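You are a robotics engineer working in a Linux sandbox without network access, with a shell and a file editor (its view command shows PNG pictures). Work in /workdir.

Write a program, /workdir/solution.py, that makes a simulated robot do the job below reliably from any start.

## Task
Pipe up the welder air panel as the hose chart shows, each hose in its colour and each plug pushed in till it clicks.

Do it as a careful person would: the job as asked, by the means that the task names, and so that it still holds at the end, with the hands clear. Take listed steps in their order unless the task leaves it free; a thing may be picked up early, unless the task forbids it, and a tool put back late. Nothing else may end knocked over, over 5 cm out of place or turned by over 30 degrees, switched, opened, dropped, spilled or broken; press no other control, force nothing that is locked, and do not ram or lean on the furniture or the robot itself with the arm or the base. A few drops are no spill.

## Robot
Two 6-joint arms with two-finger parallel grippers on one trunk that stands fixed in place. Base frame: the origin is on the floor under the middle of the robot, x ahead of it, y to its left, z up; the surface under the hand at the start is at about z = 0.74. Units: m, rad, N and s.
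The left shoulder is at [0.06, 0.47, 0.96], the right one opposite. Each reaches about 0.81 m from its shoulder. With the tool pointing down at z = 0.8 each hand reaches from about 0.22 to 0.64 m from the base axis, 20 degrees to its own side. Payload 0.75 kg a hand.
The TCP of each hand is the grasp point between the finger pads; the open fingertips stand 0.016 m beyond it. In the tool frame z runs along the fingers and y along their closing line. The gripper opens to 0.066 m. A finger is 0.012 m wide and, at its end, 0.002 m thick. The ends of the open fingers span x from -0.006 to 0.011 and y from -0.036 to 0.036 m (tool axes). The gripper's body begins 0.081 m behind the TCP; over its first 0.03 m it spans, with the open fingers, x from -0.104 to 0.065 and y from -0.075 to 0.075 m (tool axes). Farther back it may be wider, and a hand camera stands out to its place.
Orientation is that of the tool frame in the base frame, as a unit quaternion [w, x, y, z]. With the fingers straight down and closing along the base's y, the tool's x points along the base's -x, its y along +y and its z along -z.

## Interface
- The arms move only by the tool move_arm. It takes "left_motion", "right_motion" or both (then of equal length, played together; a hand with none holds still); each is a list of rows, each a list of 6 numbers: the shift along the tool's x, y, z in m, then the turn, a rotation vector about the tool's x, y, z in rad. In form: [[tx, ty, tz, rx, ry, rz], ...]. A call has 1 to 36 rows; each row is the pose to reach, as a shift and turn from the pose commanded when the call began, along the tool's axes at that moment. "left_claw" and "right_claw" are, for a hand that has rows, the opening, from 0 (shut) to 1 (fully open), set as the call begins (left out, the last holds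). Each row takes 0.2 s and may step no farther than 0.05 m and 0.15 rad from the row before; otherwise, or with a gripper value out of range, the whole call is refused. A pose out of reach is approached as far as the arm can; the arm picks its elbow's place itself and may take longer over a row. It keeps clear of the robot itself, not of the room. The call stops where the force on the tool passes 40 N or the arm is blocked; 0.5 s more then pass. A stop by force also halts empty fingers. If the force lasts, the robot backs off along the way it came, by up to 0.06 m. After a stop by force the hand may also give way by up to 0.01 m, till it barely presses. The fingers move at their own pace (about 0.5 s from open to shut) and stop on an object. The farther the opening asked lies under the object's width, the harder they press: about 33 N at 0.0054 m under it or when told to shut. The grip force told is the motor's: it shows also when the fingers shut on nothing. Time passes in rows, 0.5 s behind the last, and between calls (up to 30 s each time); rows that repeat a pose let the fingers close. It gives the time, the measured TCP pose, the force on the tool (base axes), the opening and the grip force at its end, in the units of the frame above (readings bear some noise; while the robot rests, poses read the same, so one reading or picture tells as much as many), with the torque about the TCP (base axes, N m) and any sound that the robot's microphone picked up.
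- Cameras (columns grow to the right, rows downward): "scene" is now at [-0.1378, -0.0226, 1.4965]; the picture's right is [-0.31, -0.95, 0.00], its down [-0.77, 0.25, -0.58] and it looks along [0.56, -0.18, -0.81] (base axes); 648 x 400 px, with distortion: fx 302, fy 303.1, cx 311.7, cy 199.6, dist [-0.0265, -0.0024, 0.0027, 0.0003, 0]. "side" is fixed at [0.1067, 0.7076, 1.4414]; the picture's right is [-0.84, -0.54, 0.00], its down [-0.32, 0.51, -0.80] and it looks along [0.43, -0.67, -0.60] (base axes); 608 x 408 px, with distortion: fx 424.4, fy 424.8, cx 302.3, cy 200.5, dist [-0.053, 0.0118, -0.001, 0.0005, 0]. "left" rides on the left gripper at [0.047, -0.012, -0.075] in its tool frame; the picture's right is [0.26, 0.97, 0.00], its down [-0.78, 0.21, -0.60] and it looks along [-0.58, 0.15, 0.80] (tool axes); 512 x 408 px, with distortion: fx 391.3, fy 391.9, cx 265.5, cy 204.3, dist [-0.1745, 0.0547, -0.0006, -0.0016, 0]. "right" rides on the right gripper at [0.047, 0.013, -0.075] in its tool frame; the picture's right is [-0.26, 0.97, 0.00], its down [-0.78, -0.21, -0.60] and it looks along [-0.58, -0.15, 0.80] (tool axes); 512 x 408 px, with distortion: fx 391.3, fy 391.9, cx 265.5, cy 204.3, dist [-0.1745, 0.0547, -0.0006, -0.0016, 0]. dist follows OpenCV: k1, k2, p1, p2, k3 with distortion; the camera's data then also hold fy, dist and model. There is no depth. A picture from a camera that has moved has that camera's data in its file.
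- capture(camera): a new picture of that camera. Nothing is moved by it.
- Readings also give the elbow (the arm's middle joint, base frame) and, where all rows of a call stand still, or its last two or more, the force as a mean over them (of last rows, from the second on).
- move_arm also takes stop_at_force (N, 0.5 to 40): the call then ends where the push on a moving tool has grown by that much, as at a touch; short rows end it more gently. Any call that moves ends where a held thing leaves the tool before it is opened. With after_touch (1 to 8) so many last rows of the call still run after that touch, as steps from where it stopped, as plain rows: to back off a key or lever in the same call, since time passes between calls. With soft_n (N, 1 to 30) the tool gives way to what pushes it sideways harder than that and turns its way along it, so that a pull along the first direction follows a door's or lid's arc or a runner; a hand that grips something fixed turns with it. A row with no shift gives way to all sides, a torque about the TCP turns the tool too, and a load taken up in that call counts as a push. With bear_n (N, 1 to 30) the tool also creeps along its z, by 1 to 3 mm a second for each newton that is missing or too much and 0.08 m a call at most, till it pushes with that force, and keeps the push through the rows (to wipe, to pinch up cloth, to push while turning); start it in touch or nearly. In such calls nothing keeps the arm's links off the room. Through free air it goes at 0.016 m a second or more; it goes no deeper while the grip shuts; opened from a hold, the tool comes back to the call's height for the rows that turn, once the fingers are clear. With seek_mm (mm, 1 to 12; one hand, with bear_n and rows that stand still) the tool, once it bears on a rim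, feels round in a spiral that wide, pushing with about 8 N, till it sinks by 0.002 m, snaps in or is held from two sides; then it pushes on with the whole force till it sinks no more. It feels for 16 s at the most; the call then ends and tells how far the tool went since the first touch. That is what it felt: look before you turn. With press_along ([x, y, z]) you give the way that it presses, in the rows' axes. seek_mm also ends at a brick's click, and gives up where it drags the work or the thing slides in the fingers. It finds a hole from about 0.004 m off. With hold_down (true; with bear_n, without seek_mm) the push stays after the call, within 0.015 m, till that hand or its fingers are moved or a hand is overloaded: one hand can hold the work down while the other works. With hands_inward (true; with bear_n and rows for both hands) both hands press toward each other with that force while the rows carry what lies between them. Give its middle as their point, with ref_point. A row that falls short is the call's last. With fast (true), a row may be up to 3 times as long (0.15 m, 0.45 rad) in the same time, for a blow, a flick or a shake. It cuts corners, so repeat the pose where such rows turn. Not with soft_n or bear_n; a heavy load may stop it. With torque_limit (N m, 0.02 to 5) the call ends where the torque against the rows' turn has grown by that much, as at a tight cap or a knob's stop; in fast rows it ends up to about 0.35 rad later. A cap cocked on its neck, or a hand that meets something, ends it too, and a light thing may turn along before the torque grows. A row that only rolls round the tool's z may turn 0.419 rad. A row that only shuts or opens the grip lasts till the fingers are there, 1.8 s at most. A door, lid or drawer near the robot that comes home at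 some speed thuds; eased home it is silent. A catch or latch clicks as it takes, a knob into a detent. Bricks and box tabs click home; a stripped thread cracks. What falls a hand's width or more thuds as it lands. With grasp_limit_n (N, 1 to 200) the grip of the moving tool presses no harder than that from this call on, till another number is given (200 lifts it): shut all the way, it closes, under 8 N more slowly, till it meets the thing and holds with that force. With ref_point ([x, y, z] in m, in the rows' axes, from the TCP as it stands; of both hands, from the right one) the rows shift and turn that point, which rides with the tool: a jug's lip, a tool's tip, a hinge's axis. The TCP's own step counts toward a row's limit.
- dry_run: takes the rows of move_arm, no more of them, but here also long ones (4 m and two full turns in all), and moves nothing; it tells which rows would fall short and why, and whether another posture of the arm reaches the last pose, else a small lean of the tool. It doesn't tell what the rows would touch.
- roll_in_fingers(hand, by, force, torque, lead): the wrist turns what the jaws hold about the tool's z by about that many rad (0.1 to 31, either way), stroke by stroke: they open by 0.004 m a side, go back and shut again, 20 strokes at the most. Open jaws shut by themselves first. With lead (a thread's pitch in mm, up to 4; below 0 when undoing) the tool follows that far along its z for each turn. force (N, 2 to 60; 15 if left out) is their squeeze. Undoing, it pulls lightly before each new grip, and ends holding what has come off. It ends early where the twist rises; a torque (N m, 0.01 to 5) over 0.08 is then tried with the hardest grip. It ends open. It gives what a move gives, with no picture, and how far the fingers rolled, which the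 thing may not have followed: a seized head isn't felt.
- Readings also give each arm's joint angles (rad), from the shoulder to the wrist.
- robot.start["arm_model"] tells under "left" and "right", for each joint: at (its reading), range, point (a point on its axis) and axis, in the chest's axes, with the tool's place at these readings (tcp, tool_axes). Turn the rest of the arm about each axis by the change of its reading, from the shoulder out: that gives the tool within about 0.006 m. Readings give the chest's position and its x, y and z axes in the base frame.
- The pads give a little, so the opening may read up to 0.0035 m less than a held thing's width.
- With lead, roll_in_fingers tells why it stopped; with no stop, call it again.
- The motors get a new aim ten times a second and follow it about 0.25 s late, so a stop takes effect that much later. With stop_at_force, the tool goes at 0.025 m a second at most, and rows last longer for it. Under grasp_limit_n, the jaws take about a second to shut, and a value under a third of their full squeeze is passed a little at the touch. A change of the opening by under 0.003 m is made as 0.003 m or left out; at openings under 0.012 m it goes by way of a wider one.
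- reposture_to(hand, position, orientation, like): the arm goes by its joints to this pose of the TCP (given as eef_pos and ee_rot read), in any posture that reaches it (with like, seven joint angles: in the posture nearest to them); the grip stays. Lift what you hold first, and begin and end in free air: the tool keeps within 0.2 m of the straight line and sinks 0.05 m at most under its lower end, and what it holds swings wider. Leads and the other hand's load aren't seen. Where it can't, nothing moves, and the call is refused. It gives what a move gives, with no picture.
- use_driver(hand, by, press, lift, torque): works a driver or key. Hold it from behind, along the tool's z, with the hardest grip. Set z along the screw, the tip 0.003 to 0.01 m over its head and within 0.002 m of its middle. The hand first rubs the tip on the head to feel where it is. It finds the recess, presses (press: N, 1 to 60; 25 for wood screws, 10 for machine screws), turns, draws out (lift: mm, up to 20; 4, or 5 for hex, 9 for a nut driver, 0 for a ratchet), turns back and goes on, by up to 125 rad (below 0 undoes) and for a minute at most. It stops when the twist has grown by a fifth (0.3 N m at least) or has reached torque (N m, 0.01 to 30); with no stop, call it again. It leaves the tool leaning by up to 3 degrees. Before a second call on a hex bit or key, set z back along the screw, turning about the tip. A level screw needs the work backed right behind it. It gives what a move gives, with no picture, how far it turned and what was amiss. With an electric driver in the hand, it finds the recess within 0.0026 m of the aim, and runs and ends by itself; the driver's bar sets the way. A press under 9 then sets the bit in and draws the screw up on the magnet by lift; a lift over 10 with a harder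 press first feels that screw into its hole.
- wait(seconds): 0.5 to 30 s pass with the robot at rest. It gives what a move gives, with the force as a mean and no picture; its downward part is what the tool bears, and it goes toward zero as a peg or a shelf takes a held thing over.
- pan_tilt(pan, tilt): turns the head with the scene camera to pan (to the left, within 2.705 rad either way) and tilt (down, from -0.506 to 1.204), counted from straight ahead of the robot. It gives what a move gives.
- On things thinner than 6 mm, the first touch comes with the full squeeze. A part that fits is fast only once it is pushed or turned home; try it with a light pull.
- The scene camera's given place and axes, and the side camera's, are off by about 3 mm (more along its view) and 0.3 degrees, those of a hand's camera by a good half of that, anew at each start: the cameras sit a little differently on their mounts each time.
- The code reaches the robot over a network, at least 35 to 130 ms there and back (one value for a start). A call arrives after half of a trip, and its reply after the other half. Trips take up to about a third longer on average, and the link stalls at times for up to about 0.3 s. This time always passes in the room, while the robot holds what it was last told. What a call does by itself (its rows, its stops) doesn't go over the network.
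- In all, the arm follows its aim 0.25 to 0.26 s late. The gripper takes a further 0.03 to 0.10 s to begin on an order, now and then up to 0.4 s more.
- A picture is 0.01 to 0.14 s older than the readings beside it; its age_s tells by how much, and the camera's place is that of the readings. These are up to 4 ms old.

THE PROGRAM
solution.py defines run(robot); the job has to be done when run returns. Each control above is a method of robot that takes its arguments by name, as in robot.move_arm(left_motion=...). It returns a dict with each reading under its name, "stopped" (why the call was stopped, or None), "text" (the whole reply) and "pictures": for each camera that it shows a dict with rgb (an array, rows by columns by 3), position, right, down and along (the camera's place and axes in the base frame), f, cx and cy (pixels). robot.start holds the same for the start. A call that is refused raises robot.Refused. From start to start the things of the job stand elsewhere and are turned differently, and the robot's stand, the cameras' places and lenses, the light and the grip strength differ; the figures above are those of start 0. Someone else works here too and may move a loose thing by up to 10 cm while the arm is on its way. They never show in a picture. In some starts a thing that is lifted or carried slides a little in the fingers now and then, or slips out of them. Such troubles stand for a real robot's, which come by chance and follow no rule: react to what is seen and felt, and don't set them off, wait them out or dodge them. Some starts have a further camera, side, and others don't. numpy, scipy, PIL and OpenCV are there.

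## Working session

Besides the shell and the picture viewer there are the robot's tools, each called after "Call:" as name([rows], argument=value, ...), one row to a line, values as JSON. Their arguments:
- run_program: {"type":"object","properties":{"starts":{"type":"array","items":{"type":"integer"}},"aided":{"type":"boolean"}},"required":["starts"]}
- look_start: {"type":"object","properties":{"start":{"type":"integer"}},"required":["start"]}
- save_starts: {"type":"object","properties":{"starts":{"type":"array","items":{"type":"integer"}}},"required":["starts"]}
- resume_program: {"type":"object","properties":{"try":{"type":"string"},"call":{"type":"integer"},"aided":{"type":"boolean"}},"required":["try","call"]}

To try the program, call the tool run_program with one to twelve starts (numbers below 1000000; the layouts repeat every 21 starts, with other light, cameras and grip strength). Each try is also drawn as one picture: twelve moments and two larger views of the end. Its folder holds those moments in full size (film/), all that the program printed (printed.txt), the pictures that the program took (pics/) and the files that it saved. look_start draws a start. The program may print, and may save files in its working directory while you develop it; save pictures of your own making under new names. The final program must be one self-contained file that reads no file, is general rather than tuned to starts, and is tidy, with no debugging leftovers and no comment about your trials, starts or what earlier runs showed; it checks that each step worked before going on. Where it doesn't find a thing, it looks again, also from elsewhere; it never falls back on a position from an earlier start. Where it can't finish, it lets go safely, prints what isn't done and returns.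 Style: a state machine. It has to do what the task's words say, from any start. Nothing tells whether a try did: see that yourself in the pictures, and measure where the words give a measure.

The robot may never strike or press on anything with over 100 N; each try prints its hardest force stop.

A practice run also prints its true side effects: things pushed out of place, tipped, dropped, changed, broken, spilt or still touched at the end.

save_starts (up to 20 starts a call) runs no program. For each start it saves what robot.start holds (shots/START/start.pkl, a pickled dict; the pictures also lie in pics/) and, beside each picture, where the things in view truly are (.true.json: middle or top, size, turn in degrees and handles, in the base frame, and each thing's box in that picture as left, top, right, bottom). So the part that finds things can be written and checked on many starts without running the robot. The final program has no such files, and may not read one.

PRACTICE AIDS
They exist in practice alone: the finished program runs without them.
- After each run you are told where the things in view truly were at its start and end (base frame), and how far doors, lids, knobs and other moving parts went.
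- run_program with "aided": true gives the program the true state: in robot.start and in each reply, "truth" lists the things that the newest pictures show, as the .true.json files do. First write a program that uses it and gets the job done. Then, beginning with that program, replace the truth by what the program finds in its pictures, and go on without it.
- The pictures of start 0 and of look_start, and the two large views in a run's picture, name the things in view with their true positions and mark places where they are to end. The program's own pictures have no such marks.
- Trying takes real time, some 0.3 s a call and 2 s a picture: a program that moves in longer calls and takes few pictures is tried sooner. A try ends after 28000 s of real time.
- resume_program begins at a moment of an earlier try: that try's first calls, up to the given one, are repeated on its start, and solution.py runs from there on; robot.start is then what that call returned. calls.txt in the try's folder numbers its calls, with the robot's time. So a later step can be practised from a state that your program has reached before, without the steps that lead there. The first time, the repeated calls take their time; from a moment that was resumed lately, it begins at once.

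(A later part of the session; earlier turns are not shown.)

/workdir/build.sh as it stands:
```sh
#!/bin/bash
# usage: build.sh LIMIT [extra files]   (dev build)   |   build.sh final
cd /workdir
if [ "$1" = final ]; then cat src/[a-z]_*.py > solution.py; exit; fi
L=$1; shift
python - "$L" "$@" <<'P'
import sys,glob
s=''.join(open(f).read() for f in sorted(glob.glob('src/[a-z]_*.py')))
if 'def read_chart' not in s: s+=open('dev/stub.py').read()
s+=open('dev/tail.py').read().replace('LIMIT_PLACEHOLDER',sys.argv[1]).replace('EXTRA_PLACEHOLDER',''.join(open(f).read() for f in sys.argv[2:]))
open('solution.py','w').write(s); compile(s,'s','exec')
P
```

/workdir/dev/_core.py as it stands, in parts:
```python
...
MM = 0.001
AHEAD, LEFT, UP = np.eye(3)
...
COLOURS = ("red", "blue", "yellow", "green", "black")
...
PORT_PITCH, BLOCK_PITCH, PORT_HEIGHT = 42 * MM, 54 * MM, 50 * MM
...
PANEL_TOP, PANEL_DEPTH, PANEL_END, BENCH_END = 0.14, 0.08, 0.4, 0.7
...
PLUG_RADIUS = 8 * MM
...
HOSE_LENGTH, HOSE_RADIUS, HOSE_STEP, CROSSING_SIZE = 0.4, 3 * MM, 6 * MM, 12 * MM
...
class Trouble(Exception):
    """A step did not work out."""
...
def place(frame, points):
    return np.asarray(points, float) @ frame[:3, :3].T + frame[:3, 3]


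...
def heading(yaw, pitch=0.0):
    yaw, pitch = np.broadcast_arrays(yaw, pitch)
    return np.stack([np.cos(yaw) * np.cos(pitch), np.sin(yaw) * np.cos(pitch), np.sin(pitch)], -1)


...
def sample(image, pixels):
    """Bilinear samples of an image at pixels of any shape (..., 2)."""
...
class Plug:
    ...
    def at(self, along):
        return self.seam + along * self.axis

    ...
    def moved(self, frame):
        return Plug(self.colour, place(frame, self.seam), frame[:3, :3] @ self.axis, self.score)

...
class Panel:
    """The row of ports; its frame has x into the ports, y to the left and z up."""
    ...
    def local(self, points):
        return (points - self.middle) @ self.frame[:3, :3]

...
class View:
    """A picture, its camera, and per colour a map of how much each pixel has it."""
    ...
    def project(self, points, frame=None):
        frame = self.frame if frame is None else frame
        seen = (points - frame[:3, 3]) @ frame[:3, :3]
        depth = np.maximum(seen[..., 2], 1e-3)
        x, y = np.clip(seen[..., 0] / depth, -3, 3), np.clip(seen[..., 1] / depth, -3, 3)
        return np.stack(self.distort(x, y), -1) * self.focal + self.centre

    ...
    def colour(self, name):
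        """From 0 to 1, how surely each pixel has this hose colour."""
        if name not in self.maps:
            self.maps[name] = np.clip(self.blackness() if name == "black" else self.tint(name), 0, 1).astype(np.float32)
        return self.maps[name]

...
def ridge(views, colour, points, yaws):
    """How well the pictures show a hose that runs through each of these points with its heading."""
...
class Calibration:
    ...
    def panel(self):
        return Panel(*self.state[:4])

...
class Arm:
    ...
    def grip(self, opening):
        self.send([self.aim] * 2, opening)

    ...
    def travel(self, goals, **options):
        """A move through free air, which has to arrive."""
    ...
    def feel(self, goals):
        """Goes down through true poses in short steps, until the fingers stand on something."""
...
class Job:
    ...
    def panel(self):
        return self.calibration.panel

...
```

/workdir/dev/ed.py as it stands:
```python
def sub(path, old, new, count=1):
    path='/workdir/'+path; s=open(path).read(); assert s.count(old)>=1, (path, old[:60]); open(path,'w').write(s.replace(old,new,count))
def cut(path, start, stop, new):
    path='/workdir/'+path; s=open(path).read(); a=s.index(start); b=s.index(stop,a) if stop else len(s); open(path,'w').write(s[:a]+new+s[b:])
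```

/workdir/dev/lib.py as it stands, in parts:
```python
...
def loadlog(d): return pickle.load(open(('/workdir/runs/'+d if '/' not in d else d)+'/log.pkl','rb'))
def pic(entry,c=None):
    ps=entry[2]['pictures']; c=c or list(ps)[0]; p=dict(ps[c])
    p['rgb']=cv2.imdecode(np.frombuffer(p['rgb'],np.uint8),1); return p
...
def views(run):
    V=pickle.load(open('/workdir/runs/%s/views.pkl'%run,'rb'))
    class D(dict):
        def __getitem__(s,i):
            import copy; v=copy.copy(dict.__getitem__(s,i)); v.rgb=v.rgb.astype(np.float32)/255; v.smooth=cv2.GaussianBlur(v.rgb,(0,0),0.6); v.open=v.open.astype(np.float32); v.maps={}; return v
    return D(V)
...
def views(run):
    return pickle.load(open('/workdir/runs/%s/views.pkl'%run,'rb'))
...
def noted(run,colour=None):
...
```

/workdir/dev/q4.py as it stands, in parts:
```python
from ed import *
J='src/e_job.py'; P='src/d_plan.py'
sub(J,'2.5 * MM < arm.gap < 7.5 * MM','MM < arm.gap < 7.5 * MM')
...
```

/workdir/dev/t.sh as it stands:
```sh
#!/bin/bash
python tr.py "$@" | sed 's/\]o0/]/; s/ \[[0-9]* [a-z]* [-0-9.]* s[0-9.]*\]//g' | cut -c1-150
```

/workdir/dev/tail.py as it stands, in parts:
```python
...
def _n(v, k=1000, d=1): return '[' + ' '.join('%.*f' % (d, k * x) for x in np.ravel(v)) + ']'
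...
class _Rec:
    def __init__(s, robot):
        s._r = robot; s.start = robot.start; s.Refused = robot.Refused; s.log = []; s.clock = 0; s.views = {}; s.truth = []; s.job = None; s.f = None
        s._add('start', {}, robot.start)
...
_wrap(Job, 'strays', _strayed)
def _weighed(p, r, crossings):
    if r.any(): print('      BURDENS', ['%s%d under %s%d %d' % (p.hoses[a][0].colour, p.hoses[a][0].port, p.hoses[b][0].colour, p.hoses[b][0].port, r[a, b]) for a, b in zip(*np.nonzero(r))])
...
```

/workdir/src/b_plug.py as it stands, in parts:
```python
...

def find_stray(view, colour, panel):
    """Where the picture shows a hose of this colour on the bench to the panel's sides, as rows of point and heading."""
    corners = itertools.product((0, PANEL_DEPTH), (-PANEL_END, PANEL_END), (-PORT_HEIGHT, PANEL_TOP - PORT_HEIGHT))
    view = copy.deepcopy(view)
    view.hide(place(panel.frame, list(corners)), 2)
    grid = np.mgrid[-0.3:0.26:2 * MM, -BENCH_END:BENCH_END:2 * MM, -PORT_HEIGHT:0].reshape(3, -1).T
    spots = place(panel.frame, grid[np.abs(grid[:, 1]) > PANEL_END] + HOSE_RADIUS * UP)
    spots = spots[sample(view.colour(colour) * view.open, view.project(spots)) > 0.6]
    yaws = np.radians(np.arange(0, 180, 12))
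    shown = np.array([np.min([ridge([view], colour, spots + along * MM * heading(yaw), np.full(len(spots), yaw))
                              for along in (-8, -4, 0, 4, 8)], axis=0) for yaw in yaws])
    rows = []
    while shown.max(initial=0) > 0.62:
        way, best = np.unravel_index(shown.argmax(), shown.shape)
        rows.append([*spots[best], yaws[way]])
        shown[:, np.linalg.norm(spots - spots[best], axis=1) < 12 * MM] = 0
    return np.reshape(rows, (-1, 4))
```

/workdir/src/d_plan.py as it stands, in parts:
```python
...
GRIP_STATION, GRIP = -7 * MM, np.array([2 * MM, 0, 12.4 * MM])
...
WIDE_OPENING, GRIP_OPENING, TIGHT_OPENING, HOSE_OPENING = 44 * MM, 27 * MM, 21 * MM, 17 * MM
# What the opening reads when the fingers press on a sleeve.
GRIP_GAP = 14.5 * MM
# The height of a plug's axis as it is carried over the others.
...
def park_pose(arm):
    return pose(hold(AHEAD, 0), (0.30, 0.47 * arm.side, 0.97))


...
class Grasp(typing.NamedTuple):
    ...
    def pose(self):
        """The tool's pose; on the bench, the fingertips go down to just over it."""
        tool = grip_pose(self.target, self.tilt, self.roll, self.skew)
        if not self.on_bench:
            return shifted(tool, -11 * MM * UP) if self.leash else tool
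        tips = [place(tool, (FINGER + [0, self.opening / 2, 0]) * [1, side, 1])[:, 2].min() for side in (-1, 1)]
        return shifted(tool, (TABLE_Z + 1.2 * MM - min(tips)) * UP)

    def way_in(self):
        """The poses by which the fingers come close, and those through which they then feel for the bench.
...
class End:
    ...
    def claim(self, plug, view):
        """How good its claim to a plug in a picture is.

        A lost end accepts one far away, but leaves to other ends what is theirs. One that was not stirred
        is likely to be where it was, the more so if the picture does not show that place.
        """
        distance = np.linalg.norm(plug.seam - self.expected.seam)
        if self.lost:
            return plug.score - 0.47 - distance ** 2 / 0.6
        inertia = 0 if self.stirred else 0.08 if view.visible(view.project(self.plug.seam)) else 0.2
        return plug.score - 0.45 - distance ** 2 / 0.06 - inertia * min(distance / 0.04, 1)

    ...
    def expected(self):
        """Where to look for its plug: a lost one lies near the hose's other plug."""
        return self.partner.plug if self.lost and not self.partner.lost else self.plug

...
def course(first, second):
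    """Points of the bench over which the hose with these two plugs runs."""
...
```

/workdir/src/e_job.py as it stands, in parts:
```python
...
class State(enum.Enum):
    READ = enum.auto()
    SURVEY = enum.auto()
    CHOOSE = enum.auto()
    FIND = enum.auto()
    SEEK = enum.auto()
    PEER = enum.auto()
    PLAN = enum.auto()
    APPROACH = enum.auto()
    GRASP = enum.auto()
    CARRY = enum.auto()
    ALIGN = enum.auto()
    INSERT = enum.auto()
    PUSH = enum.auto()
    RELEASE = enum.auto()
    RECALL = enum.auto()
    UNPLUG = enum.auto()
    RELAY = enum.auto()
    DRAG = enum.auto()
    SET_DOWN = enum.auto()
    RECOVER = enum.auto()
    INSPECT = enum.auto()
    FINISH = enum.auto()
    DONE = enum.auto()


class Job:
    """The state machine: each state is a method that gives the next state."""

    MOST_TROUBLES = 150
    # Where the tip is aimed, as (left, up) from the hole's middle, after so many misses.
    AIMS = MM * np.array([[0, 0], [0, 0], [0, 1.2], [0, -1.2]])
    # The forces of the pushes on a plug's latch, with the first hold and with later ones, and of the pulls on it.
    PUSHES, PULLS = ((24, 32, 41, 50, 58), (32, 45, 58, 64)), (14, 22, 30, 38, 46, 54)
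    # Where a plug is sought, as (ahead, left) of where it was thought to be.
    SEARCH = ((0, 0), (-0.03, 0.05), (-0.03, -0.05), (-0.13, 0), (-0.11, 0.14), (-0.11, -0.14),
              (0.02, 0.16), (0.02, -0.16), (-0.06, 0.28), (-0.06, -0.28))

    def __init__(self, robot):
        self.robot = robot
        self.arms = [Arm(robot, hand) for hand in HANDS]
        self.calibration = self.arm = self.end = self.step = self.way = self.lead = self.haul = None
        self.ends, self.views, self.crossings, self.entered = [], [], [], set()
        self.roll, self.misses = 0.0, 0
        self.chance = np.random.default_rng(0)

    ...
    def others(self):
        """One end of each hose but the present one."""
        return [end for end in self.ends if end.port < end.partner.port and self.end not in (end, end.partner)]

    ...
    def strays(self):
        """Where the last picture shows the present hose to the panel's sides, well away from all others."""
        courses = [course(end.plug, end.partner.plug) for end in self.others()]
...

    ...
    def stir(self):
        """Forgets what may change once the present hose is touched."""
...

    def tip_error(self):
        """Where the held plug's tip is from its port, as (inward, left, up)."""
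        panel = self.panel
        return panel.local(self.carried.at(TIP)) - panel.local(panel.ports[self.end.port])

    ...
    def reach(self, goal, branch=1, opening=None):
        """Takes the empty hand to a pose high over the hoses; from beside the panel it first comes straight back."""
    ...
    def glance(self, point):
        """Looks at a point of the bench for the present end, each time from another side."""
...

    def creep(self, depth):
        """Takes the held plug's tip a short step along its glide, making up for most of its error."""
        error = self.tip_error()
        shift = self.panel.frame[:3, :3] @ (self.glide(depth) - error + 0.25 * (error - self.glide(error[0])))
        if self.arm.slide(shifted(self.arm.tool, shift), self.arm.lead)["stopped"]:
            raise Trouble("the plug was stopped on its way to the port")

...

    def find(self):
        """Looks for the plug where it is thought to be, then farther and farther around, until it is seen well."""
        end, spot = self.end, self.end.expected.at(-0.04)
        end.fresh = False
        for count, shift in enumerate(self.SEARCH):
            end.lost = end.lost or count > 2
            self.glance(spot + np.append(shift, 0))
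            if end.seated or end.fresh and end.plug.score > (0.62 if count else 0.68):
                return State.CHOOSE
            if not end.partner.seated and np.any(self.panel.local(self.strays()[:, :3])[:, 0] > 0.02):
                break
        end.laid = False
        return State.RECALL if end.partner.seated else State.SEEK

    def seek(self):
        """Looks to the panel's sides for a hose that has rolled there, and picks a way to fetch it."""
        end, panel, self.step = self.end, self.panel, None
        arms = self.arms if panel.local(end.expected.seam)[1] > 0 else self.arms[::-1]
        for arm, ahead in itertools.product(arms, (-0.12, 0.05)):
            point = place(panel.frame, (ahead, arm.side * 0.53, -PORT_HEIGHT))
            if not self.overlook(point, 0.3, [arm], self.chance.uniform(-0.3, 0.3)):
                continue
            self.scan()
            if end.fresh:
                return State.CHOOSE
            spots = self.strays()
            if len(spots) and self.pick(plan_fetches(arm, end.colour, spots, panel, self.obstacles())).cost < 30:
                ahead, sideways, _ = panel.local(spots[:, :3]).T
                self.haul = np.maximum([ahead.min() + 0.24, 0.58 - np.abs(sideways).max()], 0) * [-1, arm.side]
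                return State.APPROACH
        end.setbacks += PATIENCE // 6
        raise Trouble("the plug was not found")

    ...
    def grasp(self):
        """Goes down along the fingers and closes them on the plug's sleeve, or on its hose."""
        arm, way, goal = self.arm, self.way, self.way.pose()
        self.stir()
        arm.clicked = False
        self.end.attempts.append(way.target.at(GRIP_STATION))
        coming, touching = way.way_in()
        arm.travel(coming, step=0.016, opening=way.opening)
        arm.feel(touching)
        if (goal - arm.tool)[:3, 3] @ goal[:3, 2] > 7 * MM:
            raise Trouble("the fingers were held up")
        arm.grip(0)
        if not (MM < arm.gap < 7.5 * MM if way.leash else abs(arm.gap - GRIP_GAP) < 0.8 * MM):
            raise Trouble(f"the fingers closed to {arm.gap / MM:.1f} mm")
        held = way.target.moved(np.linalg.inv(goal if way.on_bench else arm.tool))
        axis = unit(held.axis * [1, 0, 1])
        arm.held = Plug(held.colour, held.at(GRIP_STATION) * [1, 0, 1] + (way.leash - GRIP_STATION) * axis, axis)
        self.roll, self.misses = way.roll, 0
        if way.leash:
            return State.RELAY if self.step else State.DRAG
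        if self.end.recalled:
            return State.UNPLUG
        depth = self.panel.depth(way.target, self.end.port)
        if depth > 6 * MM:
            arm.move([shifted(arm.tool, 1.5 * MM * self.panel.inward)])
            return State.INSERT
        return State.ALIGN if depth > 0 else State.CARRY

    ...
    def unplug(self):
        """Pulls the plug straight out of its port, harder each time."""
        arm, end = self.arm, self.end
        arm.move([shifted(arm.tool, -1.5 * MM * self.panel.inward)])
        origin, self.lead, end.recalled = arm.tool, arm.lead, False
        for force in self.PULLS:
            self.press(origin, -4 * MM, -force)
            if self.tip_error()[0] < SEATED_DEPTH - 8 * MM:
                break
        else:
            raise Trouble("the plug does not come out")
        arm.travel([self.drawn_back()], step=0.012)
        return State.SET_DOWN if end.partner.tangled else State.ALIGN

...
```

View /workdir/pics/a.png

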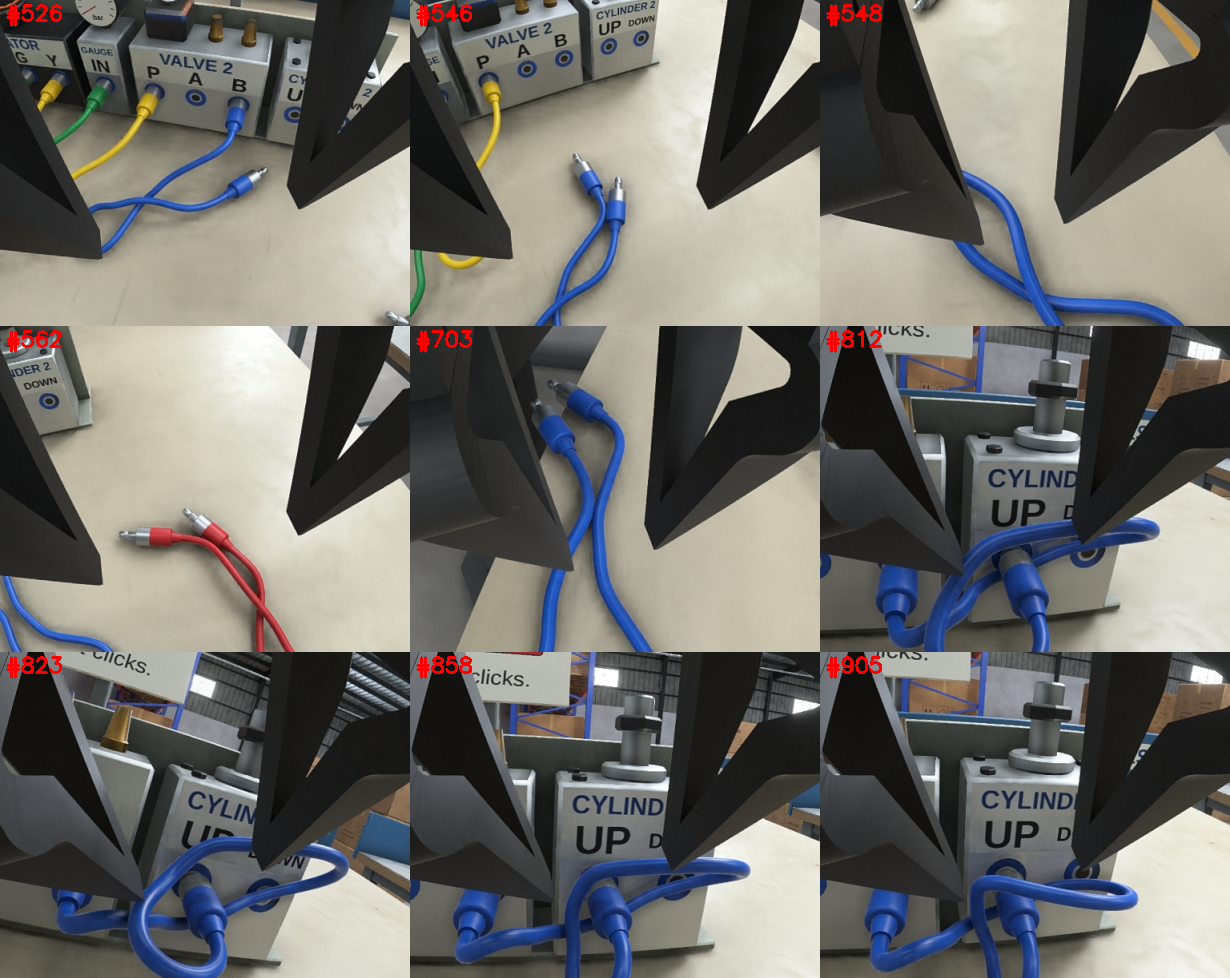

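```bash
cd /workdir/runs; for r in 026_* 028_* 031_*; do echo "$r $(grep -c '^SEEK' $r/trace.txt) seek; $(grep -c '^DRAG' $r/trace.txt) drag; $(grep -c '^RECALL' $r/trace.txt) recall; $(grep -c '^RELAY' $r/trace.txt) relay; $(grep -c 'fingers closed' $r/trace.txt) closed; $(cat $r/printed.txt | cut -c1-50)"; done | awk '$2>0||$4>0||$10>2||$16>9'; cat 026_*/trace.txt 028_*/trace.txt 031_*/trace.txt | grep -E '^[a-z_]+, ' | sed 's/, [^:]*:/:/; s/[0-9.]\+/N/g' | cut -c1-70 | sort | uniq -c | sort -rn; cd ../dev; ./t.sh 031_start145 | grep -v '!}$' | tail -22| cut -c1-130
```

```text
026_start113 1 seek; 0 drag; 2 recall; 9 relay; 3 closed; ALL seated 16 setbacks 25 clock 1527 real 2146 
026_start114 0 seek; 0 drag; 4 recall; 9 relay; 0 closed; ALL seated 16 setbacks 10 clock 1381 real 1862 
026_start115 0 seek; 0 drag; 2 recall; 7 relay; 0 closed; ALL seated 16 setbacks 11 clock 1196 real 1812 
026_start117 1 seek; 0 drag; 4 recall; 12 relay; 1 closed; ALL seated 16 setbacks 19 clock 1642 real 2218 
028_start124 0 seek; 0 drag; 0 recall; 6 relay; 3 closed; ALL seated 16 setbacks 9 clock 1040 real 1664 
028_start126 0 seek; 0 drag; 10 recall; 15 relay; 2 closed; NOT seated 15 setbacks 56 clock 2274 real 3732 
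028_start128 0 seek; 0 drag; 4 recall; 11 relay; 2 closed; ALL seated 16 setbacks 15 clock 1415 real 2330 
031_start134 0 seek; 0 drag; 2 recall; 13 relay; 1 closed; NOT seated 15 setbacks 44 clock 1940 real 2646 
031_start136 46 seek; 0 drag; 0 recall; 4 relay; 0 closed; NOT seated 8 setbacks 46 clock 2792 real 3354 
031_start138 4 seek; 0 drag; 1 recall; 7 relay; 14 closed; ALL seated 16 setbacks 25 clock 1476 real 2122 
     52 seek: the plug was not found
     47 plan: there is no room for the fingers
     37 grasp: the fingers closed to N mm
      9 grasp: the fingers were held up
      8 relay: the move was stopped: stopped in row N (right hand): the force 
      3 carry: the move was stopped: stopped in row N (right hand): the force 
      2 relay: the pose is out of reach
      2 insert: the plug did not find its hole
      1 release: the pose is out of reach
      1 relay: the move was stopped: stopped in row N (right hand): the held t
      1 push: the plug gives way in the fingers
      1 align: the plug sits badly in the fingers
      1 align: the hand did not arrive

blue0 t=59 #26 l 0.00 c0.1 at [-155 266 7]/7/1 s0.96 leash 97 >[-140 488 8] g4.7
black6 t=92 #44 l 0.00 c0.2 at [-125 -27 7]/21/1 s0.97 leash 103 >[-140 248 8] g4.8
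yellow9 t=126 #63 r 0.00 c0.3 at [-67 -224 7]/-9/1 s0.97 leash 85 >[-140 -72 8] g4.6
red15 t=158 #84 r 0.00 c0.0 at [-45 -180 7]/20/2 s0.91 leash 97 >[-139 -488 8] g4.6
 RECALL green10 t=372 #263
green8 t=382 #267 l 0.65 r-0.24 c0.7 at [-13 -21 50]/0/0 s0.87 RECALLED g14.6 {?,?>-4.8 f30/-6 pop}
 SET_DOWN green8 t=392 #278 [none]
red1 t=407 #285 l 0.00 c0.0 at [-68 364 7]/-21/0 s0.94 leash 97 >[-140 408 8] g4.6 [none]
yellow4 t=436 #303 l 0.00 c0.0 at [-159 121 7]/-6/0 s0.97 leash 97 >[-140 352 8] g4.6 [none]
green8 t=468 #322 l 0.00 c0.0 at [-109 30 6]/9/-4 s0.89 leash 91 >[-140 88 8] g4.2 [none]
green10 t=530 #372 l 0.75 k-0.2 o32 c7.4 at [-67 128 8]/49/1 s0.90 g14.9 {-0.5,0.2>16.5 f50/16 STOP! STOP}
black5 t=625 #446 l 0.65 r0.12 k-0.2 o26 c9.0 at [-53 -12 8]/-64/-0 s0.60 g14.3 {-1.0,-0.4>19.0 f58/18! STOP}
red15 t=821 #608 r b-1 0.65 r-0.06 o21 c9.5 at [-136 -496 8]/-10/1 s0.78 >[-55 -461 8]o1 g14.6 {-1.8,-2.9>5.4 f12/23} {0.3,-0.3>8.
 !t=860 #636 release: the pose is out of reach
red15 t=873 #657 r 0.45 r-0.24 c1.1 at [-20 -352 48]/0/3 s0.89 g14.9 <#665   heard:!> {?,?>16.9 f32/-11}
 RECALL red12 t=913 #688
red15 t=922 #692 r 0.65 r-0.24 c1.3 at [-11 -351 49]/-0/1 s0.79 RECALLED g14.9 {?,?>4.3 f22/-7 pop}
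 SET_DOWN red15 t=931 #702 [none]
red15 t=943 #709 r 0.00 c0.1 at [-126 -363 8]/-0/0 s0.96 leash 103 >[-140 -512 8] g4.8 [none]
 INSPECT  t=1106 #846 [1
```

```bash
cd /workdir/dev; cat src 2>/dev/null; sed -n 1,103p ../src/b_panel.py | head -60; cat > c2.py <<'E'
from lib import *
ims=[]
for run in sys.argv[1:]:
    L=loadlog(run); V=views(run); panel=Panel(*V[max(V)]['panel'])
    i=[k for k,e in enumerate(L) if e[0]=='capture' and 'scene' in e[2]['pictures']][0]
    v=View(pic(L[i]))
    grid=np.mgrid[0.0:-0.36:-3*MM,0.7:-0.7:-3*MM,-PORT_HEIGHT:0][...,0]; grid=np.moveaxis(grid,0,-1)
    pts=place(panel.frame,grid+HOSE_RADIUS*UP); px=v.project(pts)
    rgb=(sample(v.rgb,px)[...,::-1]*255).astype(np.uint8)
    out=np.full_like(rgb,150)
    for c,col in zip(COLOURS,((0,0,255),(255,0,0),(0,255,255),(0,200,0),(0,0,0))):
        P=pts.reshape(-1,3)
        sh=np.max([np.min([ridge([v],c,P+a*MM*heading(y),np.full(len(P),y)) for a in (-8,0,8)],axis=0) for y in np.radians(np.arange(0,180,15))],axis=0).reshape(rgb.shape[:2])
        out[sh>0.25]=col
    ims.append(np.hstack([rgb,out]))
cv2.imwrite('/workdir/pics/a.png',cv2.resize(np.vstack(ims),None,fx=1.3,fy=1.3))
E
python c2.py 031_start134 031_start135 031_start137 031_start138 031_start139 031_start140 028_start124
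```

```text
# ---------------------------------------------------------------- the panel

def find_panel(view):
    """The panel's (x, y, yaw, z) from its row of blue rings in a head picture, or None."""
    blue = (view.rgb[..., 2] - view.rgb[..., :2].mean(2)) / (view.rgb.mean(2) + 0.1)
    xs, ys = np.arange(0.3, 0.85, 2 * MM), np.arange(-0.7, 0.7, 2 * MM)
    z = TABLE_Z + PORT_HEIGHT
    plane = np.stack(np.broadcast_arrays(xs[:, None], ys[None], z), -1)
    flat = sample(np.minimum(blue, 0.5), view.project(plane))
    spots = ndimage.gaussian_filter(flat, 3) - ndimage.gaussian_filter(flat, 8)

    def rings(x, y, yaw):
        x, y, yaw = (np.asarray(value)[..., None] for value in (x, y, yaw))
        cells = np.stack([y + np.cos(yaw) * Panel.SIDEWAYS - ys[0], x - np.sin(yaw) * Panel.SIDEWAYS - xs[0]], -1)
        return sample(spots, cells / (2 * MM))

    best, spans = np.array([0.56, 0.0, 0.0]), np.array([0.16, 0.24, 0.3])
    for counts, cap in (((55, 81, 41), 0.04), ((9, 9, 9), 0.2), ((9, 9, 9), 0.2)):
        grid = np.meshgrid(*[middle + span * np.linspace(-1, 1, n) for middle, span, n in zip(best, spans, counts)])
        score = np.minimum(rings(*grid), cap).sum(-1)
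        best = np.array([values.flat[score.argmax()] for values in grid])
        spans = 3 * spans / counts
    return np.append(best, z) if np.sum(rings(*best) > 0.02) >= 13 else None


def spot_rings(view, panel):
    """Blue rings on the panel's face, as (sideways, upward) from its middle."""
    across = panel.local(view.eye)[1] + np.arange(-0.3, 0.3, MM)
    rise = np.arange(-0.06, 0.06, MM)
    pixels = view.project(panel.middle + across[None, :, None] * panel.left + rise[:, None, None] * UP)
    seen = view.visible(pixels).astype(np.float32)
    blue = sample(view.colour("blue"), pixels) * seen
    radius = np.hypot(*np.mgrid[-16:17, -16:17])
    parts = [(radius > 6.5) & (radius < 9.5), radius < 4.5, (radius > 12) & (radius < 15)]
    kernels = [part.astype(np.float32) / part.sum() for part in parts]
    band, hole, outside = (cv2.filter2D(blue, -1, kernel) / np.maximum(cv2.filter2D(seen, -1, kernel), least)
                           for kernel, least in zip(kernels, (0.6, 0.3, 0.4)))
    score = band - hole - 2 * outside
    rows, columns = np.nonzero((score == ndimage.maximum_filter(score, 21)) & (score > 0.45))
    return np.column_stack([across[columns], rise[rows]])


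def measure_ring(view, panel, centre):
    """Fits circles to the outer and inner rim of the ring near centre.

    Gives the ring's middle as (column, row, log of its distance) with the covariance of that, or None.
    """
    angles = np.linspace(0, 2 * np.pi, 48, endpoint=False)
    around = np.column_stack([np.cos(angles), np.sin(angles)])
    face = panel.frame[:3, 1:3].T
    radii = np.arange(2, 15, 0.2) * MM
    pixels = view.project(centre + radii[None, :, None] * (around @ face)[:, None])
    rgb = sample(view.rgb, pixels)
    slope = ndimage.gaussian_filter1d(rgb[..., 2] - rgb[..., :2].mean(-1), 2, axis=1, order=1)
    share = sample(view.colour("blue"), pixels)
    spokes = np.arange(len(angles))
    points, wanted = [], []
    for radius, sign in ((RING_RADIUS, -1), (RING_INSIDE, 1)):
        rise = sign * slope * (np.roll(share, -6 * sign, 1) > 0.4) * (np.roll(share, 6 * sign, 1) < 0.4)
        rim = (rise * (np.abs(radii - radius) < 3 * MM))[:, 4:-4].argmax(1) + 4
```

View /workdir/pics/a.png

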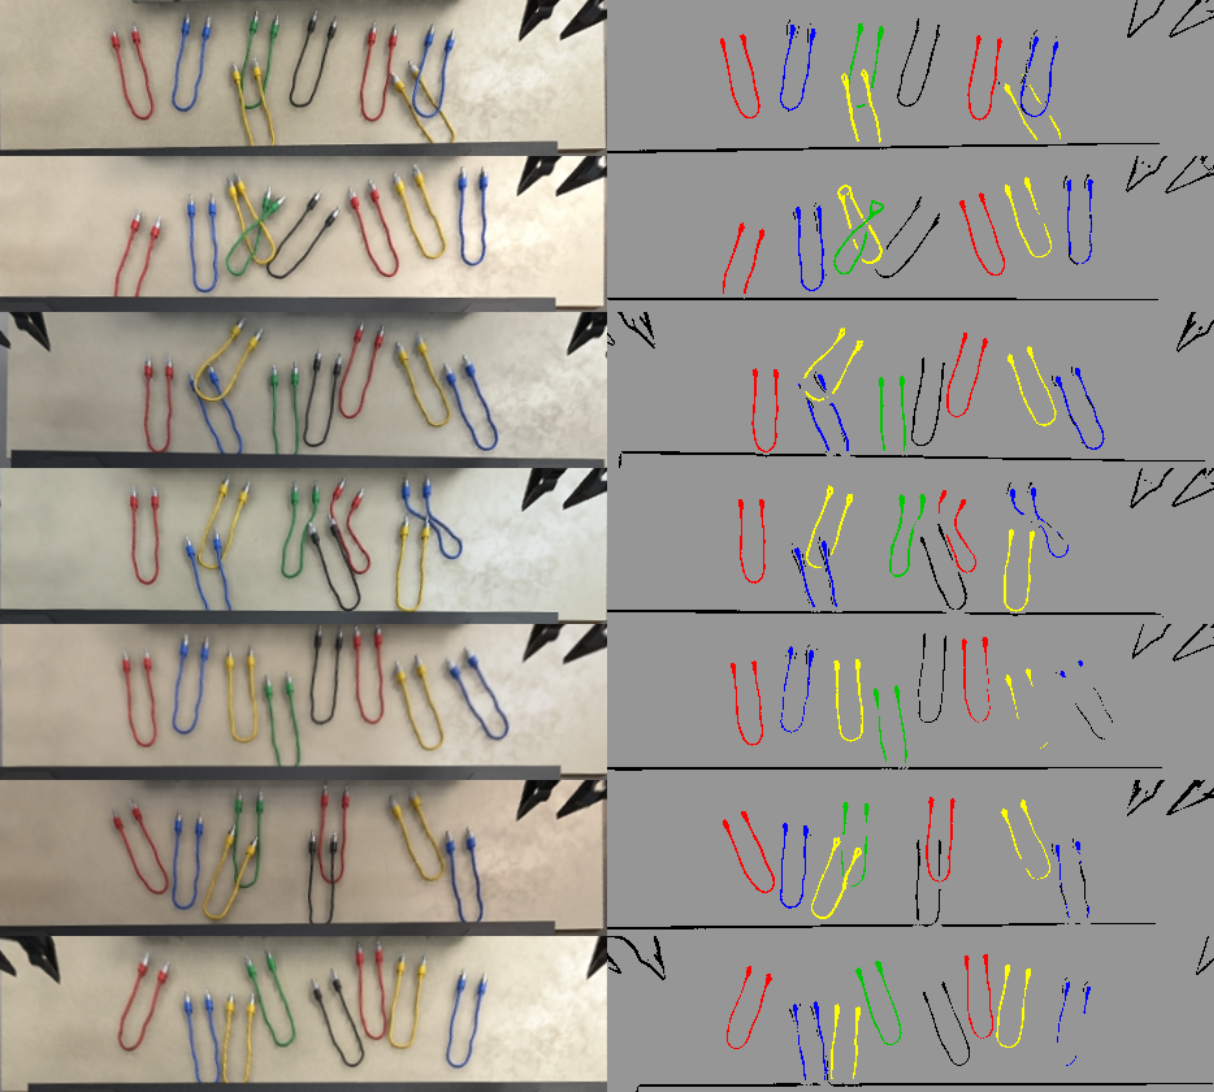

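```bash
cd /workdir/dev; python - <<'E'
from ed import *
sub('src/b_plug.py','''def find_stray(view, colour, panel):''','''def spot_hose(view, colour, panel, taken):
    """Up to three points of the bench, away from those that are taken, at which a head picture shows this colour."""
    grid = np.moveaxis(np.mgrid[-0.36:-0.015:3 * MM, -BENCH_END:BENCH_END:3 * MM, -PORT_HEIGHT:0][..., 0], 0, -1)
    points = place(panel.frame, grid + PLUG_RADIUS * UP)
    shown = ndimage.gaussian_filter(ndimage.white_tophat(sample(view.colour(colour), view.project(points)), 11), 1.5)
    points, shown = points[shown > 0.12], shown[shown > 0.12]
    shown[cdist(points[:, :2], taken[:, :2]).min(1, initial=np.inf) < 0.04] = 0
    spots = []
    while len(spots) < 3 and shown.any():
        spots.append(points[shown.argmax()])
        shown[np.linalg.norm(points - spots[-1], axis=1) < 0.08] = 0
    return spots


def find_stray(view, colour, panel):''')
sub('src/e_job.py','''    FIND = enum.auto()
''','''    FIND = enum.auto()
    SEARCH = enum.auto()
''')
cut('src/e_job.py','''    # Where a plug is sought''','''    def __init__(self, robot):''','''    # Where a plug is sought at first and when it is lost, as shifts from where it was thought to be.
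    NEAR = np.array([(0, 0, 0), (-0.03, 0.05, 0), (-0.03, -0.05, 0)])
    AROUND = np.array([(-0.13, 0, 0), (-0.11, 0.14, 0), (-0.11, -0.14, 0), (0.02, 0.16, 0), (0.02, -0.16, 0),
                       (-0.06, 0.28, 0), (-0.06, -0.28, 0)])

''')
cut('src/e_job.py','''    def find(self):''','''    def seek(self):''','''    def find(self):
        """Looks for the plug where it is thought to be."""
        end, spot = self.end, self.end.expected.at(-0.04)
        end.fresh = False
        return self.hunt([spot], 0.68) or self.hunt(spot + self.BESIDE, 0.62) or State.SEARCH

    def search(self):
        """Looks for a lost plug where the head's camera shows its colour, then farther and farther around."""
        end, around = self.end, self.end.expected.at(-0.04) + self.AROUND
        end.lost = True
        self.reach(park_pose(self.arm))
        view = View(self.robot.capture(camera="scene")["pictures"]["scene"])
        taken = [course(other.plug, other.partner.plug) for other in self.others() if end.colour in (other.colour, "black")]
        state = self.hunt([*spot_hose(view, end.colour, self.panel, np.reshape(taken, (-1, 3))), *around], 0.62)
        end.laid = False
        return state or (State.RECALL if end.partner.seated else State.SEEK)

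''')
sub('src/e_job.py','''    # Where a plug is sought at first and when it is lost, as shifts from where it was thought to be.
    NEAR = np.array([(0, 0, 0), (-0.03, 0.05, 0), (-0.03, -0.05, 0)])''','''    # Where else a plug is sought, at first and when it is lost, as shifts from where it was thought to be.
    BESIDE = np.array([(-0.03, 0.05, 0), (-0.03, -0.05, 0)])''')
sub('src/e_job.py','''    def creep(self, depth):''','''    def hunt(self, points, clearness):
        """Glances at these points until the plug shows so clearly, or its hose beside the panel; gives the state for that."""
        end = self.end
        for point in points:
            self.glance(point)
            if end.seated or end.fresh and end.plug.score > clearness:
                return State.CHOOSE
            if not end.partner.seated and np.any(self.panel.local(self.strays()[:, :3])[:, 0] > 0.02):
                return State.SEEK
        return None

    def creep(self, depth):''')
sub('src/e_job.py','''        state = self.hunt([*spot_hose(view, end.colour, self.panel, np.reshape(taken, (-1, 3))), *around], 0.62)
        end.laid = False
        return state or (State.RECALL if end.partner.seated else State.SEEK)''','''        spots = spot_hose(view, end.colour, self.panel, np.reshape(taken, (-1, 3)))
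        return self.hunt([*spots, *around], 0.62) or (State.RECALL if end.partner.seated else State.SEEK)''')
sub('src/e_job.py','''        end, panel, self.step = self.end, self.panel, None
''','''        end, panel, self.step = self.end, self.panel, None
        end.laid = False
''')
sub('src/d_plan.py','distance ** 2 / 0.6\n','distance ** 2 / 0.8\n')
cut('src/e_job.py','''        arm, way, goal = self.arm, self.way, self.way.pose()
''','''        held = way.target.moved(''','''        arm, end, way, goal = self.arm, self.end, self.way, self.way.pose()
        self.stir()
        arm.clicked = False
        end.attempts.append(way.target.at(GRIP_STATION))
        coming, touching = way.way_in()
        arm.travel(coming, step=0.016, opening=way.opening)
        arm.feel(touching)
        if (goal - arm.tool)[:3, 3] @ goal[:3, 2] > 7 * MM:
            raise Trouble("the fingers were held up")
        arm.grip(0)
        wound = end.tried and end.snags > 3 and self.pinching()
        if not (MM < arm.gap < 7.5 * MM if way.leash else wound or abs(arm.gap - GRIP_GAP) < GRIP_PLAY):
            raise Trouble(f"the fingers closed to {arm.gap / MM:.1f} mm")
''')
sub('src/e_job.py','''        if self.end.recalled:
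            return State.UNPLUG
        depth = self.panel.depth(way.target, self.end.port)''','''        if end.recalled or wound:
            return State.UNPLUG
        depth = self.panel.depth(way.target, end.port)''')
sub('src/e_job.py','''        """Goes down along the fingers and closes them on the plug's sleeve, or on its hose."""''','''        """Goes down along the fingers and closes them on the plug's sleeve, or on its hose.

        A plug in a port that cannot be had without the hose that is wound around it is drawn out together with that.
        """''')
sub('src/e_job.py','''State.SET_DOWN if end.partner.tangled else''','''State.SET_DOWN if end.partner.tangled or self.pinching() else''')
sub('src/e_job.py','''    def tip_error(self):''','''    def pinching(self):
        """Whether the fingers have closed on a hose along with the plug."""
        return GRIP_PLAY < self.arm.gap - GRIP_GAP < 2 * HOSE_RADIUS + GRIP_PLAY

    def tip_error(self):''')
sub('src/d_plan.py','''# What the opening reads when the fingers press on a sleeve.
GRIP_GAP = 14.5 * MM''','''# What the opening reads when the fingers press on a sleeve, and how much that may vary.
GRIP_GAP, GRIP_PLAY = 14.5 * MM, 0.8 * MM''')
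sub('dev/tail.py','''def _weighed(''','''_spot = spot_hose
def spot_hose(view, colour, panel, taken):
    r = _spot(view, colour, panel, taken); print('      SPOTS', [_n(panel.local(p)[:2], d=0) for p in r]); return r
def _weighed(''')
E
cat > c3.py <<'E'
from lib import *
for run in sys.argv[1:]:
    L=loadlog(run); V=views(run); panel=Panel(*V[max(V)]['panel'])
    i=[k for k,e in enumerate(L) if e[0]=='capture' and 'scene' in e[2]['pictures']][0]
    v=View(pic(L[i])); N=[n for n in noted(run) if n[0]<20]
    for c in COLOURS:
        sp=spot_hose(v,c,panel,np.empty((0,3)))
        print(run[-3:],c,[int(min([np.linalg.norm(panel.local(p)[:2]*1000-n[2][:2]) for n in N if n[1]==c] or [-1])) for p in sp],end=' ')
    print()
E
python c3.py 031_start13{4,5,6,7,8,9} 031_start14{0,1,2}; grep -n "laid" ../src/*.py
```

```text
134 red [21, 12, 200] 134 blue [16, 8, 134] 134 yellow [12, 8, 76] 134 green [15, 189, 109] 134 black [541, 436, 629] 
135 red [11, 2, 81] 135 blue [5, 7, 143] 135 yellow [6, 0, 98] 135 green [10, 152, 81] 135 black [638, 473, 544] 
136 red [9, 11, 103] 136 blue [4, 8, 146] 136 yellow [2, 2, 61] 136 green [8, 157, 90] 136 black [627, 723, 627] 
137 red [9, 12, 176] 137 blue [16, 14, 152] 137 yellow [5, 16, 161] 137 green [11, 137, 76] 137 black [642, 639, 565] 
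138 red [2, 6, 183] 138 blue [5, 4, 104] 138 yellow [4, 7, 183] 138 green [4, 89, 180] 138 black [640, 553, 451] 
139 red [4, 2, 179] 139 blue [0, 12, 179] 139 yellow [4, 8, 68] 139 green [3, 141] 139 black [542, 623, 443] 
140 red [9, 8, 98] 140 blue [7, 12, 189] 140 yellow [12, 5, 88] 140 green [11, 94, 189] 140 black [630, 464, 542] 
141 red [2, 4, 143] 141 blue [3, 2, 165] 141 yellow [2, 1, 177] 141 green [1, 178, 78] 141 black [606, 521, 676] 
142 red [26, 14, 202] 142 blue [17, 12, 187] 142 yellow [18, 12, 21] 142 green [17, 191, 95] 142 black [728, 646, 735] 
../src/d_plan.py:266:# The lanes in which a hose may be laid out of the way, how far from the panel its plugs then lie,
../src/d_plan.py:276:    It is restless once it was seen to roll about, tangled once it was given up until its hose is laid anew,
../src/d_plan.py:278:    It is laid from when its hose was laid anew until it is sought, and caught if it had then stayed behind.
../src/d_plan.py:279:    Snags are the setbacks since its hose was last laid anew, and attempts the points at which it was grasped.
../src/d_plan.py:288:        self.lost, self.laid, self.attempts = True, False, []
../src/d_plan.py:294:        if self.laid:
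../src/d_plan.py:297:        self.lost = self.laid = self.stirred = False
../src/d_plan.py:409:    """Plans the order of the loose hoses, and which of them are first laid into another lane.
../src/d_plan.py:412:    A loose hose is not moved while another lies across it, nor laid near the other one of its colour.
../src/e_job.py:302:        """Picks the next end: that of a hose that is begun or was just laid anew, else the first of the best plan."""
../src/e_job.py:304:        begun = [end for end in ends if end.tried or end.laid or not end.partner.waiting]
../src/e_job.py:338:        end.laid = False
../src/e_job.py:364:        """Picks the way to take the plug, or its hose if that is to be laid elsewhere."""
../src/e_job.py:499:        """Gives up a second plug that cannot be got at: the first is to come out, so that the hose is laid anew."""
../src/e_job.py:530:        end.plug, end.partner.plug, end.laid, end.partner.laid = step.goal, step.landing, True, True
```

```bash
cd /workdir/dev; python - <<'E'
from ed import *
sub('src/b_plug.py','np.mgrid[-0.36:-0.015:3 * MM, -BENCH_END:BENCH_END:3 * MM, -PORT_HEIGHT:0][..., 0]','np.mgrid[-0.36:-0.015:3 * MM, -0.5:0.5:3 * MM, -PORT_HEIGHT:0][..., 0]')
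sub('src/b_plug.py','''    shown = ndimage.gaussian_filter(ndimage.white_tophat(sample(view.colour(colour), view.project(points)), 11), 1.5)
''','''    shade = view.colour(colour) - sum(view.colour(other) for other in COLOURS if other not in (colour, "black"))
    shown = ndimage.gaussian_filter(ndimage.white_tophat(sample(shade.clip(0), view.project(points)), 11), 1.5)
''')
sub('src/e_job.py','if end.colour in (other.colour, "black")]','if other.colour == end.colour]')
E
python c3.py 031_start13{4,5,6,7,8,9} 031_start14{0,1,2,3,4,5} | sed 's/.*black/black/' | tr '\n' ' '; grep -n "^FIND blue1[34] t=7[5-9]\|^CHOOSE  t=75\|^CHOOSE  t=11[2-5]" ../runs/031_start138/trace.txt; grep -n "red \[" ../runs/031_start138/trace.txt | awk -F: '$1>900 && $1<1300' | tail -3
```

```text
black [428, 13, 192]  black [12, 438, 184]  black [4, 341, 181]  black [11, 198, 283]  black [5, 208, 121]  black [86, 1, 295]  black [9, 431, 168]  black [3, 172, 266]  black [17, 242, 266]  black [280, 339, 20]  black [7, 101, 226]  black [8, 130, 151]  945:CHOOSE  t=756 #567 
946:FIND blue14 t=756 #567 
1414:CHOOSE  t=1130 #831 
1420:CHOOSE  t=1133 #833 
1438:CHOOSE  t=1145 #843 
1445:CHOOSE  t=1148 #845 
1460:CHOOSE  t=1159 #854 
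1184:       12 red [-169 -479 8]/35/3 s0.62  
1185:       15 red [-163 -428 8]/72/-1 s0.95  
1266:       15 red [-163 -429 8]/72/-0 s0.91  
```

```bash
cd /workdir/dev; python mkres.py 031_start138 567 "put(15,-163,-428,72); put(12,-169,-479,35); put(13,-146,-217,87); put(14,-167,-266,64); j.end=E[14]; j.entered.add(13)
return State.FIND"; cd ..; ./build.sh 14 dev/xr.py
```

```text
(no output)
```

Call:
resume_program(try="031_start138", call=567)

```text
start 138: the program ran to its end; ended at 1335 s after 387 calls; force stops 3, the hardest at 40 N; side effects: none; picture: runs/035_start138/film.png
truly, at the start (base frame, m): blue air hose middle [0.259, 0.105, 0.745]; blue hose plug middle [0.359, 0.162, 0.748], turned -74.0 degrees; blue hose plug middle [0.374, 0.099, 0.748], turned -81.0 degrees; red air hose middle [0.359, 0.263, 0.744]; red hose plug middle [0.47, 0.288, 0.748], turned -89.0 degrees; red hose plug middle [0.471, 0.24, 0.748], turned -89.0 degrees; yellow air hose middle [0.386, 0.097, 0.744]; yellow hose plug middle [0.498, 0.081, 0.748], turned -111.0 degrees; yellow hose plug middle [0.481, 0.036, 0.748], turned -111.0 degrees; black air hose middle [0.296, -0.185, 0.744]; black hose plug middle [0.39, -0.122, 0.748], turned -68.0 degrees; black hose plug middle [0.408, -0.166, 0.748], turned -68.0 degrees; green air hose middle [0.374, -0.085, 0.744]; green hose plug middle [0.481, -0.078, 0.748], turned -88.0 degrees; green hose plug middle [0.483, -0.126, 0.748], turned -89.0 degrees; yellow air hose middle [0.293, -0.345, 0.744]
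truly, at the end (base frame, m): blue air hose middle [0.443, 0.181, 0.781]; blue hose plug middle [0.539, 0.113, 0.79], turned -91.0 degrees; blue hose plug middle [0.538, 0.25, 0.79], turned -89.0 degrees; red air hose middle [0.431, 0.18, 0.77]; red hose plug middle [0.539, 0.209, 0.79], turned -90.0 degrees; red hose plug middle [0.539, 0.155, 0.79], turned -90.0 degrees; yellow air hose middle [0.445, -0.004, 0.788]; yellow hose plug middle [0.538, -0.078, 0.79], turned -92.0 degrees; yellow hose plug middle [0.539, 0.07, 0.79], turned -89.0 degrees; black air hose middle [0.43, -0.008, 0.77]; black hose plug middle [0.538, -0.037, 0.789], turned 89.0 degrees; black hose plug middle [0.538, 0.017, 0.79], turned 89.0 degrees; green air hose middle [0.433, -0.154, 0.773]; green hose plug middle [0.538, -0.121, 0.79], turned -90.0 degrees; green hose plug middle [0.539, -0.217, 0.79], turned -90.0 degrees; yellow air hose middle [0.44, -0.216, 0.78]
NOT seated 14 setbacks 20 clock 1335 real 723
```

```bash
cd /workdir; grep -E "^(FIND|SEARCH|SEEK|GRASP|RECALL|UNPLUG|[a-z]+,)|SPOTS|\*1[34] blue|BURD" runs/035_start138/trace.txt | cut -c1-140 | head -70
```

```text
FIND blue14 t=756 #0 
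SEARCH blue14 t=767 #7 
      SPOTS ['[-288 -74]', '[-105 289]', '[-303 -155]']
      *14 blue [-340 -55 8]/147/-1 s0.86  
FIND blue13 t=791 #22 
SEARCH blue13 t=799 #28 
      SPOTS ['[-324 -62]', '[-306 -143]', '[-105 289]']
      *13 blue [-349 -84 8]/133/-1 s1.00  
      *13 blue [-347 -81 8]/133/2 s1.01  
GRASP blue13 t=848 #53 r b1 tilt 0.00 roll 0.00 skew 0.0 open 27 cost 0.2 at [-347 -81 8]/133/2 s1.01 leash 97 land [-140 -352 8]/0/0 s0.00 
FIND blue13 t=871 #66 
      *13 blue [-113 -338 8]/34/-10 s0.99  
      *13 blue [-114 -338 9]/33/-10 s0.87  
GRASP blue13 t=877 #70 r b1 tilt 0.25 roll -0.06 skew 0.0 open 27 cost 5.1 at [-114 -338 9]/33/-10 s0.87 land [-40 -345 8]/-24/0 s0.00 over 
FIND blue13 t=890 #81 
      *13 blue [-99 -339 8]/39/-9 s0.99  
      *13 blue [-99 -337 9]/37/-11 s0.89  
GRASP blue13 t=899 #85 r b1 tilt 0.45 roll 0.06 skew 0.0 open 21 cost 6.4 at [-99 -337 9]/37/-11 s0.89 land [-40 -345 8]/-24/0 s0.00 over 0
grasp, blue plug for port 14: the fingers were held up
FIND blue13 t=907 #90 
      *13 blue [-82 -319 8]/43/-4 s0.99  
      *13 blue [-81 -318 8]/41/-7 s0.83  
GRASP blue13 t=917 #94 r b1 tilt 0.65 roll 0.00 skew 0.0 open 27 cost 2.8 at [-81 -318 8]/41/-7 s0.83 land [-32 -335 8]/-19/0 s0.00 over 0
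FIND blue14 t=949 #123 
      *14 blue [-66 -280 7]/-46/-0 s0.94  
      *14 blue [-66 -281 8]/-48/2 s1.01  
RECALL blue14 t=956 #127 
FIND blue13 t=956 #127 
      *13 blue [-12 -255 49]/-0/-1 s0.87  
      *13 blue [-11 -255 50]/0/0 s0.84  
GRASP blue13 t=965 #131 r b1 tilt 0.65 roll -0.24 skew 0.0 open 27 cost 1.7 at [-11 -255 50]/0/0 s0.84 RECALLED
UNPLUG blue13 t=971 #137 
FIND blue13 t=981 #144 
      *13 blue [-82 -139 8]/-2/1 s0.93  
      *13 blue [-82 -139 7]/-3/-2 s0.63  
GRASP blue13 t=989 #148 r b1 tilt 0.00 roll 0.00 skew 0.0 open 27 cost 0.2 at [-82 -139 7]/-3/-2 s0.63 leash 115 land [-140 -352 8]/0/0 s0.0
FIND blue13 t=1009 #160 
      *13 blue [-104 -253 8]/45/2 s1.02  
      *13 blue [-96 -224 8]/78/-0 s0.92  
FIND blue14 t=1019 #165 
SEEK blue14 t=1030 #171 
seek, blue plug for port 15: the plug was not found
FIND blue14 t=1042 #180 
SEEK blue14 t=1046 #183 
seek, blue plug for port 15: the plug was not found
FIND blue14 t=1059 #192 
SEEK blue14 t=1063 #195 
seek, blue plug for port 15: the plug was not found
GRASP blue13 t=1084 #208 r b1 tilt 0.25 roll 0.00 skew 0.0 open 27 cost 1.9 at [-98 -222 8]/114/0 s0.72 leash 55 land [-140 -328 8]/0/0 s0.0
FIND blue13 t=1103 #220 
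      *13 blue [-169 -256 8]/92/2 s1.02  
      *13 blue [-167 -254 7]/91/2 s0.97  
GRASP blue13 t=1115 #226 r b1 tilt 0.55 roll 0.00 skew 0.0 open 27 cost 1.0 at [-167 -254 7]/91/2 s0.97 land [-28 -325 8]/-13/0 s0.00 over 0
FIND blue14 t=1143 #252 
      *14 blue [-77 -282 8]/-52/-5 s0.94  
      *14 blue [-76 -283 8]/-53/-4 s1.01  
RECALL blue14 t=1150 #256 
FIND blue13 t=1150 #256 
      *13 blue [-13 -255 49]/0/-1 s0.85  
      *13 blue [-13 -255 50]/1/-1 s0.84  
GRASP blue13 t=1159 #260 r b1 tilt 0.55 roll -0.24 skew 0.0 open 27 cost 1.5 at [-13 -255 50]/1/-1 s0.84 RECALLED
UNPLUG blue13 t=1165 #266 
FIND blue13 t=1176 #273 
      *13 blue [-169 -257 8]/-39/1 s0.88  
GRASP blue13 t=1184 #277 r b1 tilt 0.00 roll 0.00 skew 0.0 open 27 cost 0.0 at [-169 -257 8]/-39/1 s0.88 leash 97 land [-140 -328 8]/0/0 s0.
FIND blue13 t=1202 #287 
      *13 blue [-153 -318 8]/37/2 s1.00  
FIND blue13 t=1206 #291 
      *13 blue [-292 -243 8]/135/0 s0.92  
GRASP blue13 t=1218 #295 r b1 tilt 0.25 roll 0.00 skew 0.0 open 27 cost 1.5 at [-292 -243 8]/135/0 s0.92 leash 109 land [-140 -352 8]/0/0 s0
```

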